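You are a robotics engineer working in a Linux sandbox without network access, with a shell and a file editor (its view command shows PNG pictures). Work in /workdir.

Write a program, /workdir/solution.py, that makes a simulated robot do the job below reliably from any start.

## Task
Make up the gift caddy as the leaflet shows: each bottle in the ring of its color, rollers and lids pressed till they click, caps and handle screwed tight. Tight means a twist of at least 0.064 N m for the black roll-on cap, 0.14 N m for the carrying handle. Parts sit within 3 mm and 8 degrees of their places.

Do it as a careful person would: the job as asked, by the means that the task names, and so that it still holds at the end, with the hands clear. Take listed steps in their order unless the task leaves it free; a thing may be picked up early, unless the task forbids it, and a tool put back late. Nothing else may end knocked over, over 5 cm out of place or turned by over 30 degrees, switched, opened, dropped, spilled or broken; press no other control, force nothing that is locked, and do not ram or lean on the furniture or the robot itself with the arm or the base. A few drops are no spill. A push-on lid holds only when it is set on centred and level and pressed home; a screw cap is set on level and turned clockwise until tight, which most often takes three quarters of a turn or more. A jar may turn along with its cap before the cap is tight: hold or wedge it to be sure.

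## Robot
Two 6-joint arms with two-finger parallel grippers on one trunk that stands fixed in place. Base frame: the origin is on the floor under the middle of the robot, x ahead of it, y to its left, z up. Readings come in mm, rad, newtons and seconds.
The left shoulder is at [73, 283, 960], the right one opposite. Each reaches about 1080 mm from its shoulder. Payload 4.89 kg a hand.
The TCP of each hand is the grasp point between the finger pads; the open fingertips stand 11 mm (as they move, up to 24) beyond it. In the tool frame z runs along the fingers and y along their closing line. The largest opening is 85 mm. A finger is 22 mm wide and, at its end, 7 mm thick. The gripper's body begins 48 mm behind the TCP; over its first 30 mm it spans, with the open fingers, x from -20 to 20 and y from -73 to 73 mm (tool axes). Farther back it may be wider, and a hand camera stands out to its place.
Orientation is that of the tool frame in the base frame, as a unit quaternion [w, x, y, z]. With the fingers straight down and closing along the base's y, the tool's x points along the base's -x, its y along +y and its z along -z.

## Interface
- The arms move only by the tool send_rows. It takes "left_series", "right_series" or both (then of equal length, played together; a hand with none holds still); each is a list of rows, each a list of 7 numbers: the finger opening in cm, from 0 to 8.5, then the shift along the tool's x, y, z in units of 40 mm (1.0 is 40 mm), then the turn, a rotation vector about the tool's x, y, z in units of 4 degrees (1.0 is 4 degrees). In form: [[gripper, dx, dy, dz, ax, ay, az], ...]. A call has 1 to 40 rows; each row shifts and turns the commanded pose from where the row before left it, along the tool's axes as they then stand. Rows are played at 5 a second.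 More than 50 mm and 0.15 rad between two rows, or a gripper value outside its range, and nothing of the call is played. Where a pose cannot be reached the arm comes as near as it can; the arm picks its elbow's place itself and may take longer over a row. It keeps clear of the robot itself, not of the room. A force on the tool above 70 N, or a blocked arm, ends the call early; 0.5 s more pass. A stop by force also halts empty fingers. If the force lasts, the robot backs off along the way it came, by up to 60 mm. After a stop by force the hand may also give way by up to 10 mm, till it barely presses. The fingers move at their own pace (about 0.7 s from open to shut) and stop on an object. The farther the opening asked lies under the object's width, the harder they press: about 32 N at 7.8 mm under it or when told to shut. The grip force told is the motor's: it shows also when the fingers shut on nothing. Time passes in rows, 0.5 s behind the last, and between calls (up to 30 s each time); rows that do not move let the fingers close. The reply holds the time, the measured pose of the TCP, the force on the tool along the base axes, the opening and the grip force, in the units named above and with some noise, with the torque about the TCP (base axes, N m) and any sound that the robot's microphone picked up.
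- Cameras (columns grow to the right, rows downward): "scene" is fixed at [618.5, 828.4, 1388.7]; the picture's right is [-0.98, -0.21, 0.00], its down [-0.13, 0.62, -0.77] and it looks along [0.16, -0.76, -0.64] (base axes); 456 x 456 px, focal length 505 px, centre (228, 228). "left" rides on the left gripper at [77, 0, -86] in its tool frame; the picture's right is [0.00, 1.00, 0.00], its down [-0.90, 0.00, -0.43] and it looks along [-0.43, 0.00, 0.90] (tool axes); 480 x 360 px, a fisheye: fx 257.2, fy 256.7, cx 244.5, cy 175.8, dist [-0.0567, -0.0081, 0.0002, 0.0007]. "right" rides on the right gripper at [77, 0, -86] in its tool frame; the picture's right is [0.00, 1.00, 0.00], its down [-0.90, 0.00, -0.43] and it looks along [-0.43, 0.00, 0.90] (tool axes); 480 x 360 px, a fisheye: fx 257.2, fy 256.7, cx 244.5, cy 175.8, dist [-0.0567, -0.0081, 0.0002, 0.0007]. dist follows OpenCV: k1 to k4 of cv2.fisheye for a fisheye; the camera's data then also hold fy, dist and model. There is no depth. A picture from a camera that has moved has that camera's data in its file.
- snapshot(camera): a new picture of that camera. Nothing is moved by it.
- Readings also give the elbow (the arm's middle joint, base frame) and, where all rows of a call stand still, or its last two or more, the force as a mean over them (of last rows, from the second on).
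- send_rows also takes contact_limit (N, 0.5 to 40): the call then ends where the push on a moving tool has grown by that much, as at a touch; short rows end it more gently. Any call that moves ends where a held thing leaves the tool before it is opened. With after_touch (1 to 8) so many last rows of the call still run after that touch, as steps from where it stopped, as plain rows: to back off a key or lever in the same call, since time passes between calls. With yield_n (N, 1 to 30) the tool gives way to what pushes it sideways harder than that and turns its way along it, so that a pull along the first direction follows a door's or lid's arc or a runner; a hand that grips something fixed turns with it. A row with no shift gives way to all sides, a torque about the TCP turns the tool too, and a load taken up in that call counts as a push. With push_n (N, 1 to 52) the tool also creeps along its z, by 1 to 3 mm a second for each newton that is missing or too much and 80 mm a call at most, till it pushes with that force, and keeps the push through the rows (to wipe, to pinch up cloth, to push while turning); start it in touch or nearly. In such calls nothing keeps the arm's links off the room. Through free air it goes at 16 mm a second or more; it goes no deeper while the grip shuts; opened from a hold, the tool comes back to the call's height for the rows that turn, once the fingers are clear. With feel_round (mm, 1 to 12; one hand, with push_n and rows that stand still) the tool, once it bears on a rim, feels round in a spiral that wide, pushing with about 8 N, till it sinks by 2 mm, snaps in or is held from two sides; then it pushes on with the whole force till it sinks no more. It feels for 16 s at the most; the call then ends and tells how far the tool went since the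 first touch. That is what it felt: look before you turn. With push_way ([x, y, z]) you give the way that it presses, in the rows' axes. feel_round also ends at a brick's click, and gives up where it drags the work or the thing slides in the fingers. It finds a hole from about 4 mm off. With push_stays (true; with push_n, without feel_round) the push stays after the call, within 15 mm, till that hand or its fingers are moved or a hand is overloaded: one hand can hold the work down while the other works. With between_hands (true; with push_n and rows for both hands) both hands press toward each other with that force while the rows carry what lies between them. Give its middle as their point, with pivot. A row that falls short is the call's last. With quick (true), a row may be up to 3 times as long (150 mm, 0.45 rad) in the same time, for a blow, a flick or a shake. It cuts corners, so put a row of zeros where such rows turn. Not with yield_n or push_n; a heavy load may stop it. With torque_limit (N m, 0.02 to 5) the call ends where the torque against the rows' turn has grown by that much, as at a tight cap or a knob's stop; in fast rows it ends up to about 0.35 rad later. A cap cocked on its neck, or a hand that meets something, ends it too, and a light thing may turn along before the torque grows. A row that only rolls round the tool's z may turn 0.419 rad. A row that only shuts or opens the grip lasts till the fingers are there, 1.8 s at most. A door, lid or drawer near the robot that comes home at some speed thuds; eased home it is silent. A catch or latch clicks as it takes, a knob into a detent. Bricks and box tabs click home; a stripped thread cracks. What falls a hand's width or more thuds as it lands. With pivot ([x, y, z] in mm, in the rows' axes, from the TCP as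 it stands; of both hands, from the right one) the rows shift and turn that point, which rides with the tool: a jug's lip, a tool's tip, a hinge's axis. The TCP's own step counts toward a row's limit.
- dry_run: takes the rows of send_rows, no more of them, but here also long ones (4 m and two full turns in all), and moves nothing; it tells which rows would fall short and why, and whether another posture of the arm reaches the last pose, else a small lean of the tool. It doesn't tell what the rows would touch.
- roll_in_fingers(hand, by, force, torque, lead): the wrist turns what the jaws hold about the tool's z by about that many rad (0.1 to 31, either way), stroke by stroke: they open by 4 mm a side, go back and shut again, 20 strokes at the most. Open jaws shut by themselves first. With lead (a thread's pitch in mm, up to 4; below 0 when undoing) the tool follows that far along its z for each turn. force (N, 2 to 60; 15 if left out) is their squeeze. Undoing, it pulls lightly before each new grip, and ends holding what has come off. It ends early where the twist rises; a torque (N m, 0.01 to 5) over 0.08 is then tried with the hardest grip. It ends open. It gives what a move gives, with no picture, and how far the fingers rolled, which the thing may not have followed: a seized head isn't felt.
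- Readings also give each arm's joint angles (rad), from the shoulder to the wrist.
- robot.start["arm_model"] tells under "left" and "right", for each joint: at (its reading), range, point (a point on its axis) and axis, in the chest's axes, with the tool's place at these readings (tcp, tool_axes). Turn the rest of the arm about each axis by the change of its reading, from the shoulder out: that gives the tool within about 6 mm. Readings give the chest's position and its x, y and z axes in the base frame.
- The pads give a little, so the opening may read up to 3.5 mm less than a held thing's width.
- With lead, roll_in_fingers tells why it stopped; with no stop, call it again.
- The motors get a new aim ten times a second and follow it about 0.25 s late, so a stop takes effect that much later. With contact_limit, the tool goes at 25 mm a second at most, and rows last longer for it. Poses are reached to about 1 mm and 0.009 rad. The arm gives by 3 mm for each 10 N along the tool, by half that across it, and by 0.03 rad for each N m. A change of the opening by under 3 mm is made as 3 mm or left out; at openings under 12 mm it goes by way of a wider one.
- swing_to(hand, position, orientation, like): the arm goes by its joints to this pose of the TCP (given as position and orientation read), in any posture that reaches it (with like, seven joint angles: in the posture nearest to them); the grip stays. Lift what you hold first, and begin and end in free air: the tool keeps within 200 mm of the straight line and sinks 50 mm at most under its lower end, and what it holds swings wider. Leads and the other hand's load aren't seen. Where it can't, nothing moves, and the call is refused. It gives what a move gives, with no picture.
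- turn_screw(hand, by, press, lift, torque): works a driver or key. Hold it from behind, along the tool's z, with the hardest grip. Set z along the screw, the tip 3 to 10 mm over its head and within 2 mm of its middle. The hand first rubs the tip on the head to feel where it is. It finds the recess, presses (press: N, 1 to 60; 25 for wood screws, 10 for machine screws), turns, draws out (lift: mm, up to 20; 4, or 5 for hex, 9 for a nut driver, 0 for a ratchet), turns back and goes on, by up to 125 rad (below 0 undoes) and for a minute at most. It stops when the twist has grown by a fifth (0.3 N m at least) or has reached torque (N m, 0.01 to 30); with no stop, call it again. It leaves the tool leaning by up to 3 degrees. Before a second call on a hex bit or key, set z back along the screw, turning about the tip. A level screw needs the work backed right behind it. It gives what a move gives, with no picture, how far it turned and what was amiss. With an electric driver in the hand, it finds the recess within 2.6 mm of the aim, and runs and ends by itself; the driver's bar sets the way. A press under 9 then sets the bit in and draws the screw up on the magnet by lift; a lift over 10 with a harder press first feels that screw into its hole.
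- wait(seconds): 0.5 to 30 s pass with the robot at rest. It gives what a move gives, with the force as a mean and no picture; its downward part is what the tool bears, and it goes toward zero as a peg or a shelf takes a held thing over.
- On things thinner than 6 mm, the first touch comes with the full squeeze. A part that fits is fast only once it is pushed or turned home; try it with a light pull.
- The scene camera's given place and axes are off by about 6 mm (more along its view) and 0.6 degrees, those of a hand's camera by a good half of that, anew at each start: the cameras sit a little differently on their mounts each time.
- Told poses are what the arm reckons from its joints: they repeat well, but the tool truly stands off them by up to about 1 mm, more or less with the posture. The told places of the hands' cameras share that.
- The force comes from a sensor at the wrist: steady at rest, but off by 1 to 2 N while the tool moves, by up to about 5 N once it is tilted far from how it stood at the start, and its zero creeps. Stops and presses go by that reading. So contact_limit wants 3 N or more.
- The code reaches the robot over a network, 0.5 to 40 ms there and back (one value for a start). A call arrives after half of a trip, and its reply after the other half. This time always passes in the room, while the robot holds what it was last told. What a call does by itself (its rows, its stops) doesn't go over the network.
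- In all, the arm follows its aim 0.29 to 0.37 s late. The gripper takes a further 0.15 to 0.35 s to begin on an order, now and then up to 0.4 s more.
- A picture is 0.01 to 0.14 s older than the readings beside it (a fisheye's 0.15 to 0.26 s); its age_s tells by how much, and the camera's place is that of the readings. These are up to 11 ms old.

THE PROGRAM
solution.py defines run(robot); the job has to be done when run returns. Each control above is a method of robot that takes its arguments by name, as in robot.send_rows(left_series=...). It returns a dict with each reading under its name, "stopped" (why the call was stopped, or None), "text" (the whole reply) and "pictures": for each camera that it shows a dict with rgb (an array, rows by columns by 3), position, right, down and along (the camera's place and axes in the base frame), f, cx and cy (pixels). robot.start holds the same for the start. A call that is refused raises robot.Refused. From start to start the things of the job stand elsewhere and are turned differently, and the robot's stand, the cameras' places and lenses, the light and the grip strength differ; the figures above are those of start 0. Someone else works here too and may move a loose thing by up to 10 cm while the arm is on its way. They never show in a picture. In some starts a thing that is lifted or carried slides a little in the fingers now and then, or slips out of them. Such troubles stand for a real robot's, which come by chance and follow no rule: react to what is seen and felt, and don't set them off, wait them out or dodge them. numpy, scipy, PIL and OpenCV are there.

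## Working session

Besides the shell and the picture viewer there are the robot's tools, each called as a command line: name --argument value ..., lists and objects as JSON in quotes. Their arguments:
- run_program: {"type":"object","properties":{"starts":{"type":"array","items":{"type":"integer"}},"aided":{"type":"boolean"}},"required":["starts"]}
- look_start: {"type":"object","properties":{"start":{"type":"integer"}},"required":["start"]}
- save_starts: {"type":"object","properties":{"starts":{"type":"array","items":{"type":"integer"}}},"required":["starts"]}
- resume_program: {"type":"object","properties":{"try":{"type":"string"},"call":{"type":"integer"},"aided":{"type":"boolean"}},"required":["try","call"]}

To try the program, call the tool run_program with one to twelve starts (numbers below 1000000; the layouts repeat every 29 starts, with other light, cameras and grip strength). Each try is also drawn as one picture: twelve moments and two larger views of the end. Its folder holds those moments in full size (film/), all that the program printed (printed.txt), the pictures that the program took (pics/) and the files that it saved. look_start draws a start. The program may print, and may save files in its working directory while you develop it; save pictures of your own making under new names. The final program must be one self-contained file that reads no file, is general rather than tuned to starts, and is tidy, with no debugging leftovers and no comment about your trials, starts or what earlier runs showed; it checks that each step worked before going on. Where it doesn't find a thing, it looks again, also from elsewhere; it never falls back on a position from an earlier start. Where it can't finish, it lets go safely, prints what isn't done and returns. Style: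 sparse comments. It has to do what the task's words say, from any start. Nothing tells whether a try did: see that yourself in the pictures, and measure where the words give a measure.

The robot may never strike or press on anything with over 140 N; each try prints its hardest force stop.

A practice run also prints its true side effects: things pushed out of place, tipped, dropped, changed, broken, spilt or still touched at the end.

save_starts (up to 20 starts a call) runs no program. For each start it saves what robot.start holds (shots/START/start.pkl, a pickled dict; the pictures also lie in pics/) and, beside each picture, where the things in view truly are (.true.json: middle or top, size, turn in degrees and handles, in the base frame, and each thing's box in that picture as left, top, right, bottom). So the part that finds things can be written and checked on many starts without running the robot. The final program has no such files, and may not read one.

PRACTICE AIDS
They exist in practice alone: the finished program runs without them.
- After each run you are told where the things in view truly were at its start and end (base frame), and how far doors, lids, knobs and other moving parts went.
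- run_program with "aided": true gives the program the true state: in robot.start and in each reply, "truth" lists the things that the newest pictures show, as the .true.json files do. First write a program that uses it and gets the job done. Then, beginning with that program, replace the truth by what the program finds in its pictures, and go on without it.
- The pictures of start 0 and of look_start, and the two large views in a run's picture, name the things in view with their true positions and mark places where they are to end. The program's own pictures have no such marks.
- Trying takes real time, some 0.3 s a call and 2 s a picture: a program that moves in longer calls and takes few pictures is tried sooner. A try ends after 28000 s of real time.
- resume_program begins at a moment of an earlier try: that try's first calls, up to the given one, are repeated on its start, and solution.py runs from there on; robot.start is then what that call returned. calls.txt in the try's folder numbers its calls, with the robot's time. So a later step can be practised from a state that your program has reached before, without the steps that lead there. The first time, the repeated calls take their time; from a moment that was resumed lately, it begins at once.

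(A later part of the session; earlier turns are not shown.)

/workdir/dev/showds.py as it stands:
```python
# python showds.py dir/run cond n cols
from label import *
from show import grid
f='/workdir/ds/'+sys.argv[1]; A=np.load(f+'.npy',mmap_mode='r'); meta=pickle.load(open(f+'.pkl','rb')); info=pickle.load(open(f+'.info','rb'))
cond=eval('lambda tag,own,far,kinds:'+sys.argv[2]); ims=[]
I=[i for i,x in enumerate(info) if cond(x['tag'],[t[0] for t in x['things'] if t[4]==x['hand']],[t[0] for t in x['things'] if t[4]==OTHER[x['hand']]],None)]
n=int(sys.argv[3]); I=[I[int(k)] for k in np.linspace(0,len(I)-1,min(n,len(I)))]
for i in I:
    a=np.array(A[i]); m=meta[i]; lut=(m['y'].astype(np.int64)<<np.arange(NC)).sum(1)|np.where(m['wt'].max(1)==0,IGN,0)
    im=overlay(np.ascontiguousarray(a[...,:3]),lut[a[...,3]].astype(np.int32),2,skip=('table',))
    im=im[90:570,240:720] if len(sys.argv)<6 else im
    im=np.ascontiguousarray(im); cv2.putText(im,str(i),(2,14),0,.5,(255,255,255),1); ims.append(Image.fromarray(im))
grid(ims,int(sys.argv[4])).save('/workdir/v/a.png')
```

View /workdir/v/a.png

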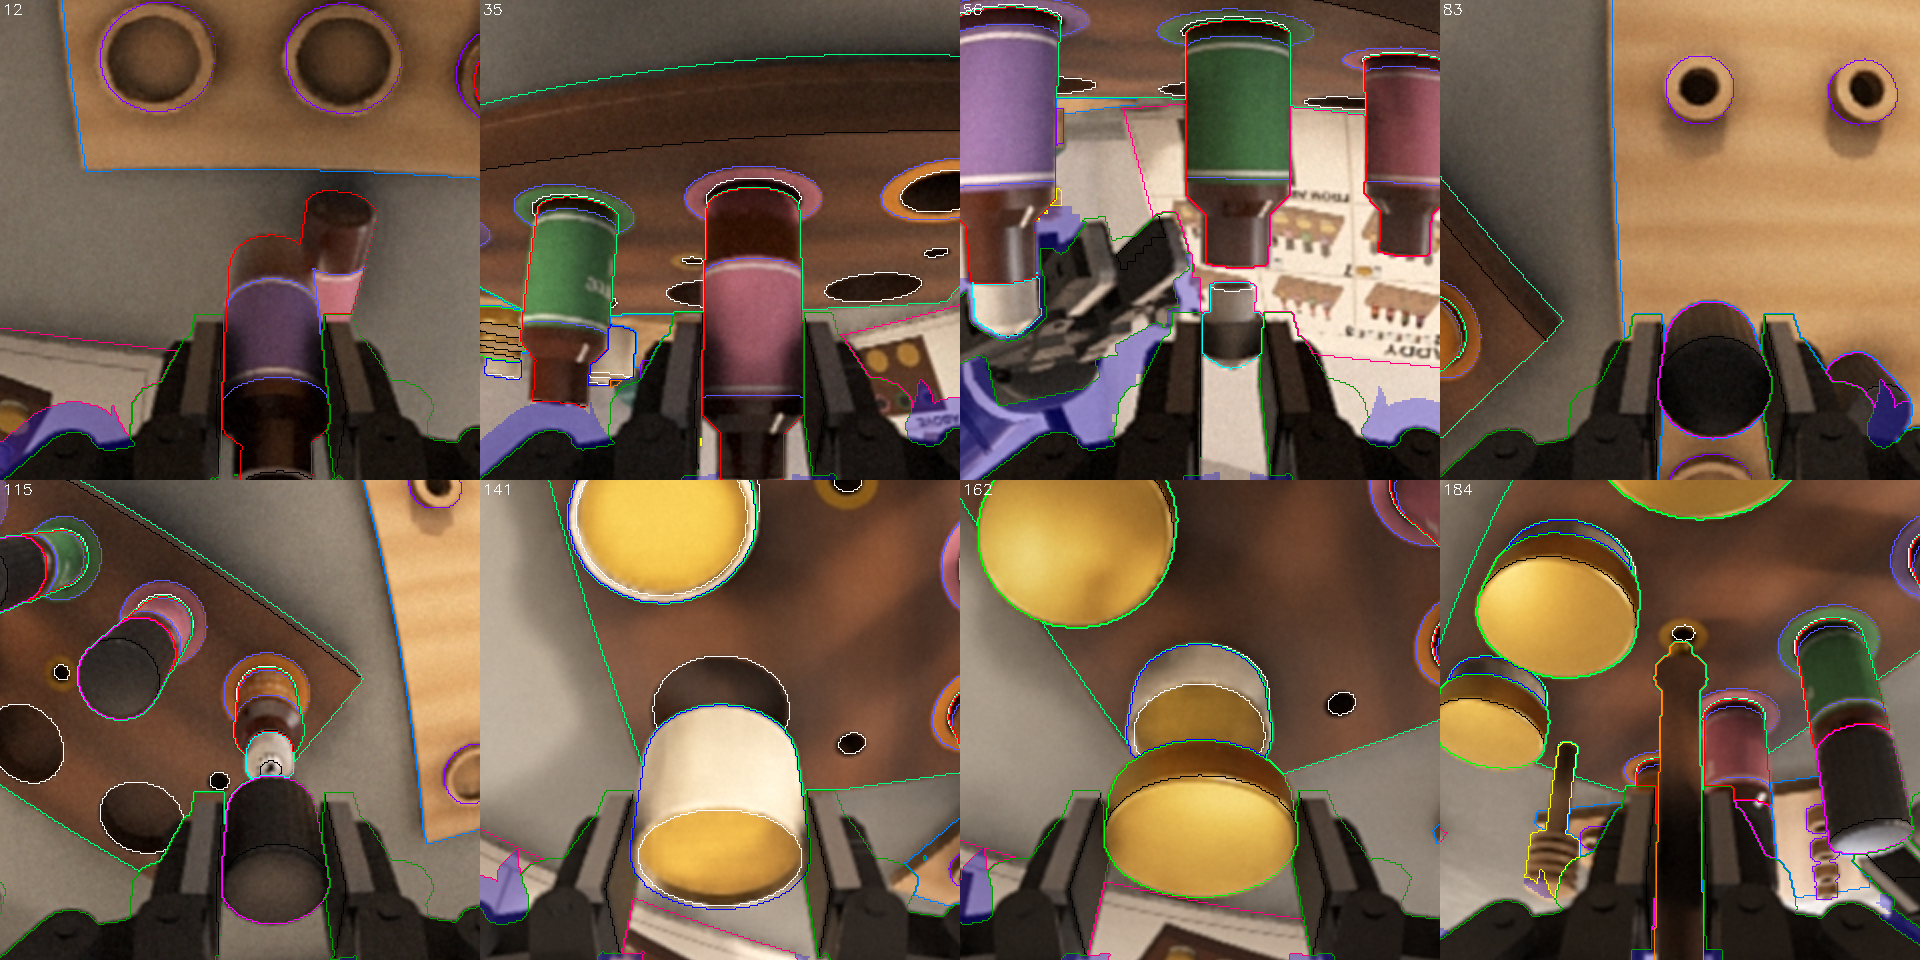

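```bash
cd /workdir/dev && export OPENBLAS_NUM_THREADS=1 && python showds.py b/024_start90 "far" 8 4 && cp ../v/a.png ../v/b.png && python showds.py b/024_start90 "tag=='screw'" 4 2 full; (nohup python mk2.py b 024_start89 024_start91 024_start92 024_start93 024_start94 024_start95 024_start96 024_start97 024_start98 024_start100 > m2.log 2>&1 &) ; cat ../src/c_vision.py
```

```text
# ---------------------------------------------------------------- seeing

PIXEL = 1 / 257


def unpack(text):
    """The net's layers. Each is stored as its shape, a scale and a bias for each output, and one byte a weight."""
    data, layers = io.BytesIO(lzma.decompress(base64.b85decode("".join(text.split())))), []
    while head := data.read(4):
        inputs, outputs = map(int, np.frombuffer(head, "<u2"))
        scale, bias = np.frombuffer(data.read(8 * outputs), "<f4").reshape(2, outputs)
        layers.append((np.frombuffer(data.read(inputs * outputs), "i1").reshape(inputs, outputs) * scale, bias))
    return layers


def convolve(x, weights, bias):
    if len(weights) == x.shape[2]:
        return x @ weights + bias
    rows, columns, _ = x.shape
    x = np.pad(x, ((1, 1), (1, 1), (0, 0)))
    x = np.concatenate([x[i:i + rows, j:j + columns] for i in range(3) for j in range(3)], 2)
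    return (x.reshape(rows * columns, -1) @ weights + bias).reshape(rows, columns, -1)


def segment(rgb, net):
    """A small U-Net: for each channel, the share of each 2 x 2 pixels that shows it, from 0 to 255."""
    layers = iter(net)

    def layer(x):
        return convolve(x, *next(layers))

    def refine(x):
        x = np.maximum(x, 0)
        return x + np.maximum(layer(x), 0)

    rows, columns, _ = rgb.shape
    x = np.pad(rgb, ((0, -rows % 32), (0, -columns % 32), (0, 0))).astype(np.float32) / 64 - 2
    levels = []
    for _ in range(5):
        x = refine(layer(np.concatenate([x[i::2, j::2] for i in (0, 1) for j in (0, 1)], 2)))
        levels.append(x)
    for skipped in levels[-2::-1]:
        x = refine(skipped + layer(x).repeat(2, 0).repeat(2, 1))
    shares = 255 / (1 + np.exp(-np.clip(layer(x)[:rows // 2, :columns // 2], -20, 20)))
    return {name: np.rint(shares[..., i]).astype(np.uint8) for i, name in enumerate(CHANNELS)}


class View:
    """A picture of a hand's camera. The mount is the camera's true pose, seen from its told one."""

    def __init__(self, picture, mount, maps):
        self.mount, self.maps = mount, maps
        axes = np.column_stack([picture[name] for name in ("right", "down", "along")])
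        self.told = np.array(picture["position"], float), Rotation.from_matrix(axes).as_matrix()
        self.focal, self.centre = np.array([picture["f"], picture["fy"]]), np.array([picture["cx"], picture["cy"]])
        self.bend = np.r_[picture["dist"][::-1], 1]
        if maps:
            maps["colour"] = self.either(COLOURS)
            maps["cover"] = self.either(PARTS + ("robot",))

    def either(self, channels):
        return np.minimum(sum(self.maps[name].astype(int) for name in channels), 255).astype(np.uint8)

    @property
    def eye(self):
        return self.told[0] + self.told[1] @ self.mount.p

    @property
    def axes(self):
        return self.told[1] @ self.mount.R

    def pixels(self, points):
        seen = (points - self.eye) @ self.axes
        off = np.hypot(seen[..., 0], seen[..., 1]) + 1e-9
        angle = np.minimum(np.arctan2(off, seen[..., 2]), 1.6)
        return seen[..., :2] * (angle * np.polyval(self.bend, angle ** 2) / off)[..., None] * self.focal + self.centre

    def rays(self, pixels):
        flat = (np.asarray(pixels, float) - self.centre) / self.focal
        angle = off = norm(flat)[..., None] + 1e-9
        for _ in range(8):
            angle = off / np.polyval(self.bend, np.minimum(angle, 1.5) ** 2)
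        return np.concatenate([flat * np.sin(angle) / off, np.cos(angle)], -1) @ self.axes.T

    def read(self, points, *channels):
        """The channels' shares at these points. What lies off the picture counts as covered."""
        at = (self.pixels(points) / 2 - 0.25).astype(np.float32).reshape(-1, points.shape[-2], 2)
        return [cv2.remap(self.maps[name], at, None, cv2.INTER_LINEAR, borderValue=255 * (name == "cover"))
                .reshape(points.shape[:-1]) / 255 for name in channels]


def shows(patch, p, R, eye):
    """Whether the patch, at one or many poses, faces the eye well enough."""
    sight = unit(eye - p - R @ patch.inner.mean(0))
    return patch.facing * dot(sight, R[..., 2]) > 0.25 * abs(patch.facing) - 1e-9


def outline(thing, patch, eye):
    """Points on the patch's outline as the eye sees it, with the outward normals there."""
    hulls = []
    for piece in patch.pieces:
        corners = thing.at(piece) - eye
        seen = corners @ upright(unit(corners.mean(0)))
        if seen[:, 2].min() > 5:
            order = cv2.convexHull((seen[:, :2] / seen[:, 2:]).astype(np.float32), returnPoints=False)[:, 0]
            corners = corners[np.r_[order, order[0]]]
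            hulls.append((corners, unit(np.cross(corners[1:], corners[:-1]))))
    points, normals = [np.zeros((0, 3))], [np.zeros((0, 3))]
    for corners, sides in hulls:
        run = np.r_[0, np.cumsum(norm(np.diff(unit(corners), axis=0)))]
        count = int(np.clip(run[-1] / PIXEL / 3, 10, 80))
        at = np.interp((np.arange(count) + 0.5) / count * run[-1], run, np.arange(len(run)))
        side = at.astype(int)
        spots = corners[side] + (at - side)[:, None] * (corners[side + 1] - corners[side])
        free = spots[:, 2] + eye[2] > thing.hidden_below
        for _, others in hulls:
            if others is not sides:
                free &= ((spots + 0.5 * sides[side]) @ others.T).max(1) > 0
        points.append(spots[free] + eye)
        normals.append(sides[side][free])
    return np.vstack(points), np.vstack(normals)


Edges = namedtuple("Edges", "points normals miss pixel found hidden")


def edges(thing, view, reach):
    """For each outline point, how many pixels farther out the picture's edge lies."""
    steps, rows = np.arange(-reach - 2, reach + 3), []
    for part in SHAPES[thing.kind]:
        points, normals = outline(thing, part, view.eye) if shows(part, thing.p, thing.R, view.eye) else ((), ())
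        if not len(points):
            continue
        pixel = norm(points - view.eye) * PIXEL
        lines = points[:, None] + (normals * pixel[:, None])[:, None] * steps[:, None]
        share, cover, own = view.read(lines, part.channel, "cover", SHAPES[thing.kind][0].channel)
        if thing.kind in PARTS:
            cover = cover - own
        elif thing.kind == "pad":
            cover = cover - view.read(lines, "robot")[0]
        falls = (share[:, 1:-2] >= 0.5) & (share[:, 2:-1] < 0.5)
        i, j = np.arange(len(points)), 1 + np.where(falls, abs(steps[1:-2] + 0.5), np.inf).argmin(1)
        found = falls.any(1)
        miss = steps[j] + (share[i, j] - 0.5) / np.maximum(share[i, j] - share[i, j + 1], 0.01)
        hidden = np.where(found, cover[i, j + 2], cover[:, reach + 2]) > 0.5
        rows.append((points, normals, np.where(found, miss, reach), pixel, found, hidden))
    return Edges(*map(np.concatenate, zip(*rows))) if rows else None


def slack(shift, tilt, spin=None):
    """How firmly a pose is known: its spread in mm and rad, as weights."""
    spread = np.r_[np.broadcast_to(shift, 3), tilt, tilt, tilt if spin is None else spin]
    return np.diag(spread ** -2.0)


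LOOSE = slack(30, 1.0)
ON_TABLE = slack((50, 50, 0.7), 1e-4, 1.0)
FIXED = slack(1e-3, 1e-5)
MOUNT = slack((4, 4, 7), 0.008)


def adjust(priors, pairs, reaches):
    """Moves things and mounts till the outlines of the (thing, view) pairs lie on the edges.

    The priors tell what may move, and how firmly it is held to its present pose.
    """
    slot = {thing: np.arange(6) + 6 * i for i, thing in enumerate(priors)}
    first = {thing: (thing.middle, thing.R) for thing in priors}
    for reach in reaches:
        normal = block_diag(*priors.values())
        pull = normal @ np.concatenate([np.r_[middle - thing.middle, turn_of(R @ thing.R.T)]
                                        for thing, (middle, R) in first.items()])
        for thing, view in pairs:
            seen = edges(thing, view, reach)
            if seen is None:
                continue
            weight = seen.found * np.where(seen.hidden, 0.15, 1) / (1 + (seen.miss / (0.4 * reach)) ** 2) ** 2
            index, slopes = slot[thing], [seen.normals, np.cross(seen.points - thing.middle, seen.normals)]
            if view.mount in slot:
                index = np.r_[index, slot[view.mount]]
                slopes += [-seen.normals @ view.axes, np.cross(seen.normals, seen.points - view.eye) @ view.axes]
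            slopes = np.hstack(slopes) / seen.pixel[:, None]
            normal[np.ix_(index, index)] += slopes.T * weight @ slopes
            pull[index] += slopes.T * weight @ seen.miss
        step = np.linalg.solve(normal, pull)
        for thing in priors:
            change, middle = step[slot[thing]], thing.middle
            thing.R = turn(change[3:]) @ thing.R
            thing.p = thing.p + middle + change[:3] - thing.middle


def fit(thing, views, prior=LOOSE, reaches=(8, 6, 4, 3, 2, 2)):
    adjust({thing: prior}, [(thing, view) for view in views], reaches)
    return thing


def support(thing, view):
    """How many uncovered outline points lie on an edge, and how many there are."""
    seen = edges(thing, view, 3)
    if seen is None:
        return 0.0, 0.0
    good = seen.found / (1 + (seen.miss / 1.5) ** 4)
    return (good * ~seen.hidden).sum(), (~seen.hidden).sum()


def agreement(thing, views):
    good, count = np.sum([support(thing, view) for view in views], 0)
    return good / (count + 6)


def likeness(kind, p, R, views):
    """A quick score of many poses, by what shows at points inside the thing."""
    total = np.zeros(len(p))
    for part in SHAPES[kind]:
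        points = p[:, None] + part.inner @ np.swapaxes(R, 1, 2)
        for view in views:
            share, cover, own = view.read(points, part.channel, "cover", SHAPES[kind][0].channel)
            cover = np.maximum(cover - own * (kind in PARTS), 0)
            total += (2 * share + np.minimum(cover, 1 - share) - 1).mean(1) * shows(part, p, R, view.eye) * (
                1 if part is SHAPES[kind][0] else 0.3)
    return total


def blobs(view, channel, known):
    """The rays through the patches of a channel that the known things do not explain."""
    mask = (view.maps[channel] > 127).astype(np.uint8)
    for thing in known:
        for piece in SHAPES[thing.kind][0].pieces:
            hull = cv2.convexHull(np.rint(view.pixels(thing.at(piece)) / 2).astype(np.int32))
            cv2.fillConvexPoly(mask, hull, 0)
            cv2.polylines(mask, [hull], True, 0, 2)
    _, _, boxes, centres = cv2.connectedComponentsWithStats(mask)
    return [(box[4], view.rays(centre * 2 + 0.5)) for box, centre in zip(boxes[1:], centres[1:]) if box[4] > 10]


AXES = np.array([upright(heading(yaw) * np.sin(tilt) + UP * np.cos(tilt))
                 for tilt, count in ((0, 1), (20, 6), (62, 12), (90, 24), (125, 8), (180, 1))
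                 for tilt in [rad(tilt)] for yaw in np.arange(count) * 2 * np.pi / count])


def flipped(thing):
    return thing.moved(thing.at([0, 0, LENGTH[thing.kind]]), upright(-thing.axis))


def facing(point, views, most=6):
    """The nearest views in which nothing of the robot hides the point."""
    point = np.asarray(point, float)[None]
    clear = [view for view in views if view.read(point, "cover", "robot")[1][0] < 0.5
             and dot(unit(point[0] - view.eye), view.axes[:, 2]) > 0.6
             and (abs(view.pixels(point[0]) - view.centre) < view.centre).all()]
    return sorted(clear, key=lambda view: norm(view.eye - point[0]))[:most]


def merit(thing, views):
    return agreement(thing, views) + likeness(thing.kind, thing.p[None], thing.R[None], views)[0] / len(views) / 2


def part_near(kind, middles, views):
    """The pose that best explains the views among those round the given middles."""
    middles = np.asarray(middles)
    for spread in (RADIUS[kind] / 2 + LENGTH[kind] / 8, 0):
        R = np.tile(AXES, (len(middles), 1, 1))
        p = middles.repeat(len(AXES), 0) - R[..., 2] * LENGTH[kind] / 2
        score = likeness(kind, p, R, views)
        best = score.argmax()
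        steps = np.array(list(itertools.product((-1, 0, 1), (-1, 0, 1), [0])))
        middles = p[best] + R[best, :, 2] * LENGTH[kind] / 2 + steps * spread
    tries = []
    for i in np.argsort(-score):
        if len(tries) < 3 and all(abs(dot(R[i, :, 2], other.axis)) < 0.85 for other in tries):
            tries.append(Thing(kind, p[i], R[i]))
    best = max((fit(thing, views, reaches=(10, 7, 5, 3)) for thing in tries), key=lambda thing: merit(thing, views))
    return max((fit(thing, views) for thing in (best, flipped(best))), key=lambda thing: merit(thing, views))


def overlap(thing, other):
    if thing.kind != other.kind:
        return False
    return norm(thing.middle - other.middle) < max(RADIUS[thing.kind] * 1.2, LENGTH[thing.kind] / 4)


def find_parts(kind, views, known=(), wanted=lambda point: True):
    """All parts of a kind that at least two views agree on, with their merits."""
    found, tried = {}, []
    while True:
        leads = []
        for view in views:
            for area, ray in blobs(view, kind, [*known, *found]):
                line = view.eye + ray * ((TABLE + np.arange(8, 40 + LENGTH[kind], 7) - view.eye[2]) / ray[2])[:, None]
                if ray[2] < -0.3 and wanted(line[2]) and all(norm(line - point).min() > 8 for point in tried):
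                    leads.append((area * min(norm(line[2] - view.eye), 300) ** 2, line))
        if not leads or len(tried) > 40:
            return found
        line = max(leads, key=lambda lead: lead[0])[1]
        tried.append(line[2])
        near = facing(line[2], views)
        if len(near) < 2:
            continue
        thing = part_near(kind, line, near)
        witnesses = sum(good > 0.5 * count > 3 for good, count in (support(thing, view) for view in near))
        if witnesses > 1 and thing.middle[2] > TABLE and not any(overlap(thing, other) for other in [*known, *found]):
            found[thing] = merit(thing, near)


def colour_votes(points, views):
    return sum(np.mean(view.read(points, *COLOURS), 1) for view in views)


def find_flat(kind, views, within):
    """A thing that stands flat on the table, searched for over a box of x and y."""
    spacing, count = 30, 24
    (x0, x1), (y0, y1) = within
    places = np.array(list(itertools.product(np.arange(x0, x1, spacing), np.arange(y0, y1, spacing), [TABLE])))
    turns = turn(UP * (np.arange(count) * 2 * np.pi / count)[:, None])
    own = SHAPES[kind][0]
    corners = np.vstack(own.pieces)
    probes = np.vstack([corners * [0.8, 0.8, 1], corners * [0.8, 0, 1], corners * [0, 0.8, 1], own.inner])
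    score = sum(view.read(places[:, None] + probes * [0.6, 0.6, 1], own.channel)[0].mean(1) for view in views)
    places = places[np.argsort(-score)[:25]]
    p, R = places.repeat(count, 0), np.tile(turns, (len(places), 1, 1))
    score = sum(view.read(p[:, None] + probes @ np.swapaxes(R, 1, 2), own.channel)[0].mean(1) for view in views)
    first = fit(Thing(kind, p[score.argmax()], R[score.argmax()]), views, ON_TABLE, (30, 20, 14, 10))
    tries = [fit(first.moved(first.p, first.R @ quarter), views, ON_TABLE, (20, 14, 10, 6, 4, 3))
             for quarter in turns[::count // 4]]
    return max(tries, key=lambda thing: merit(thing, views))
```

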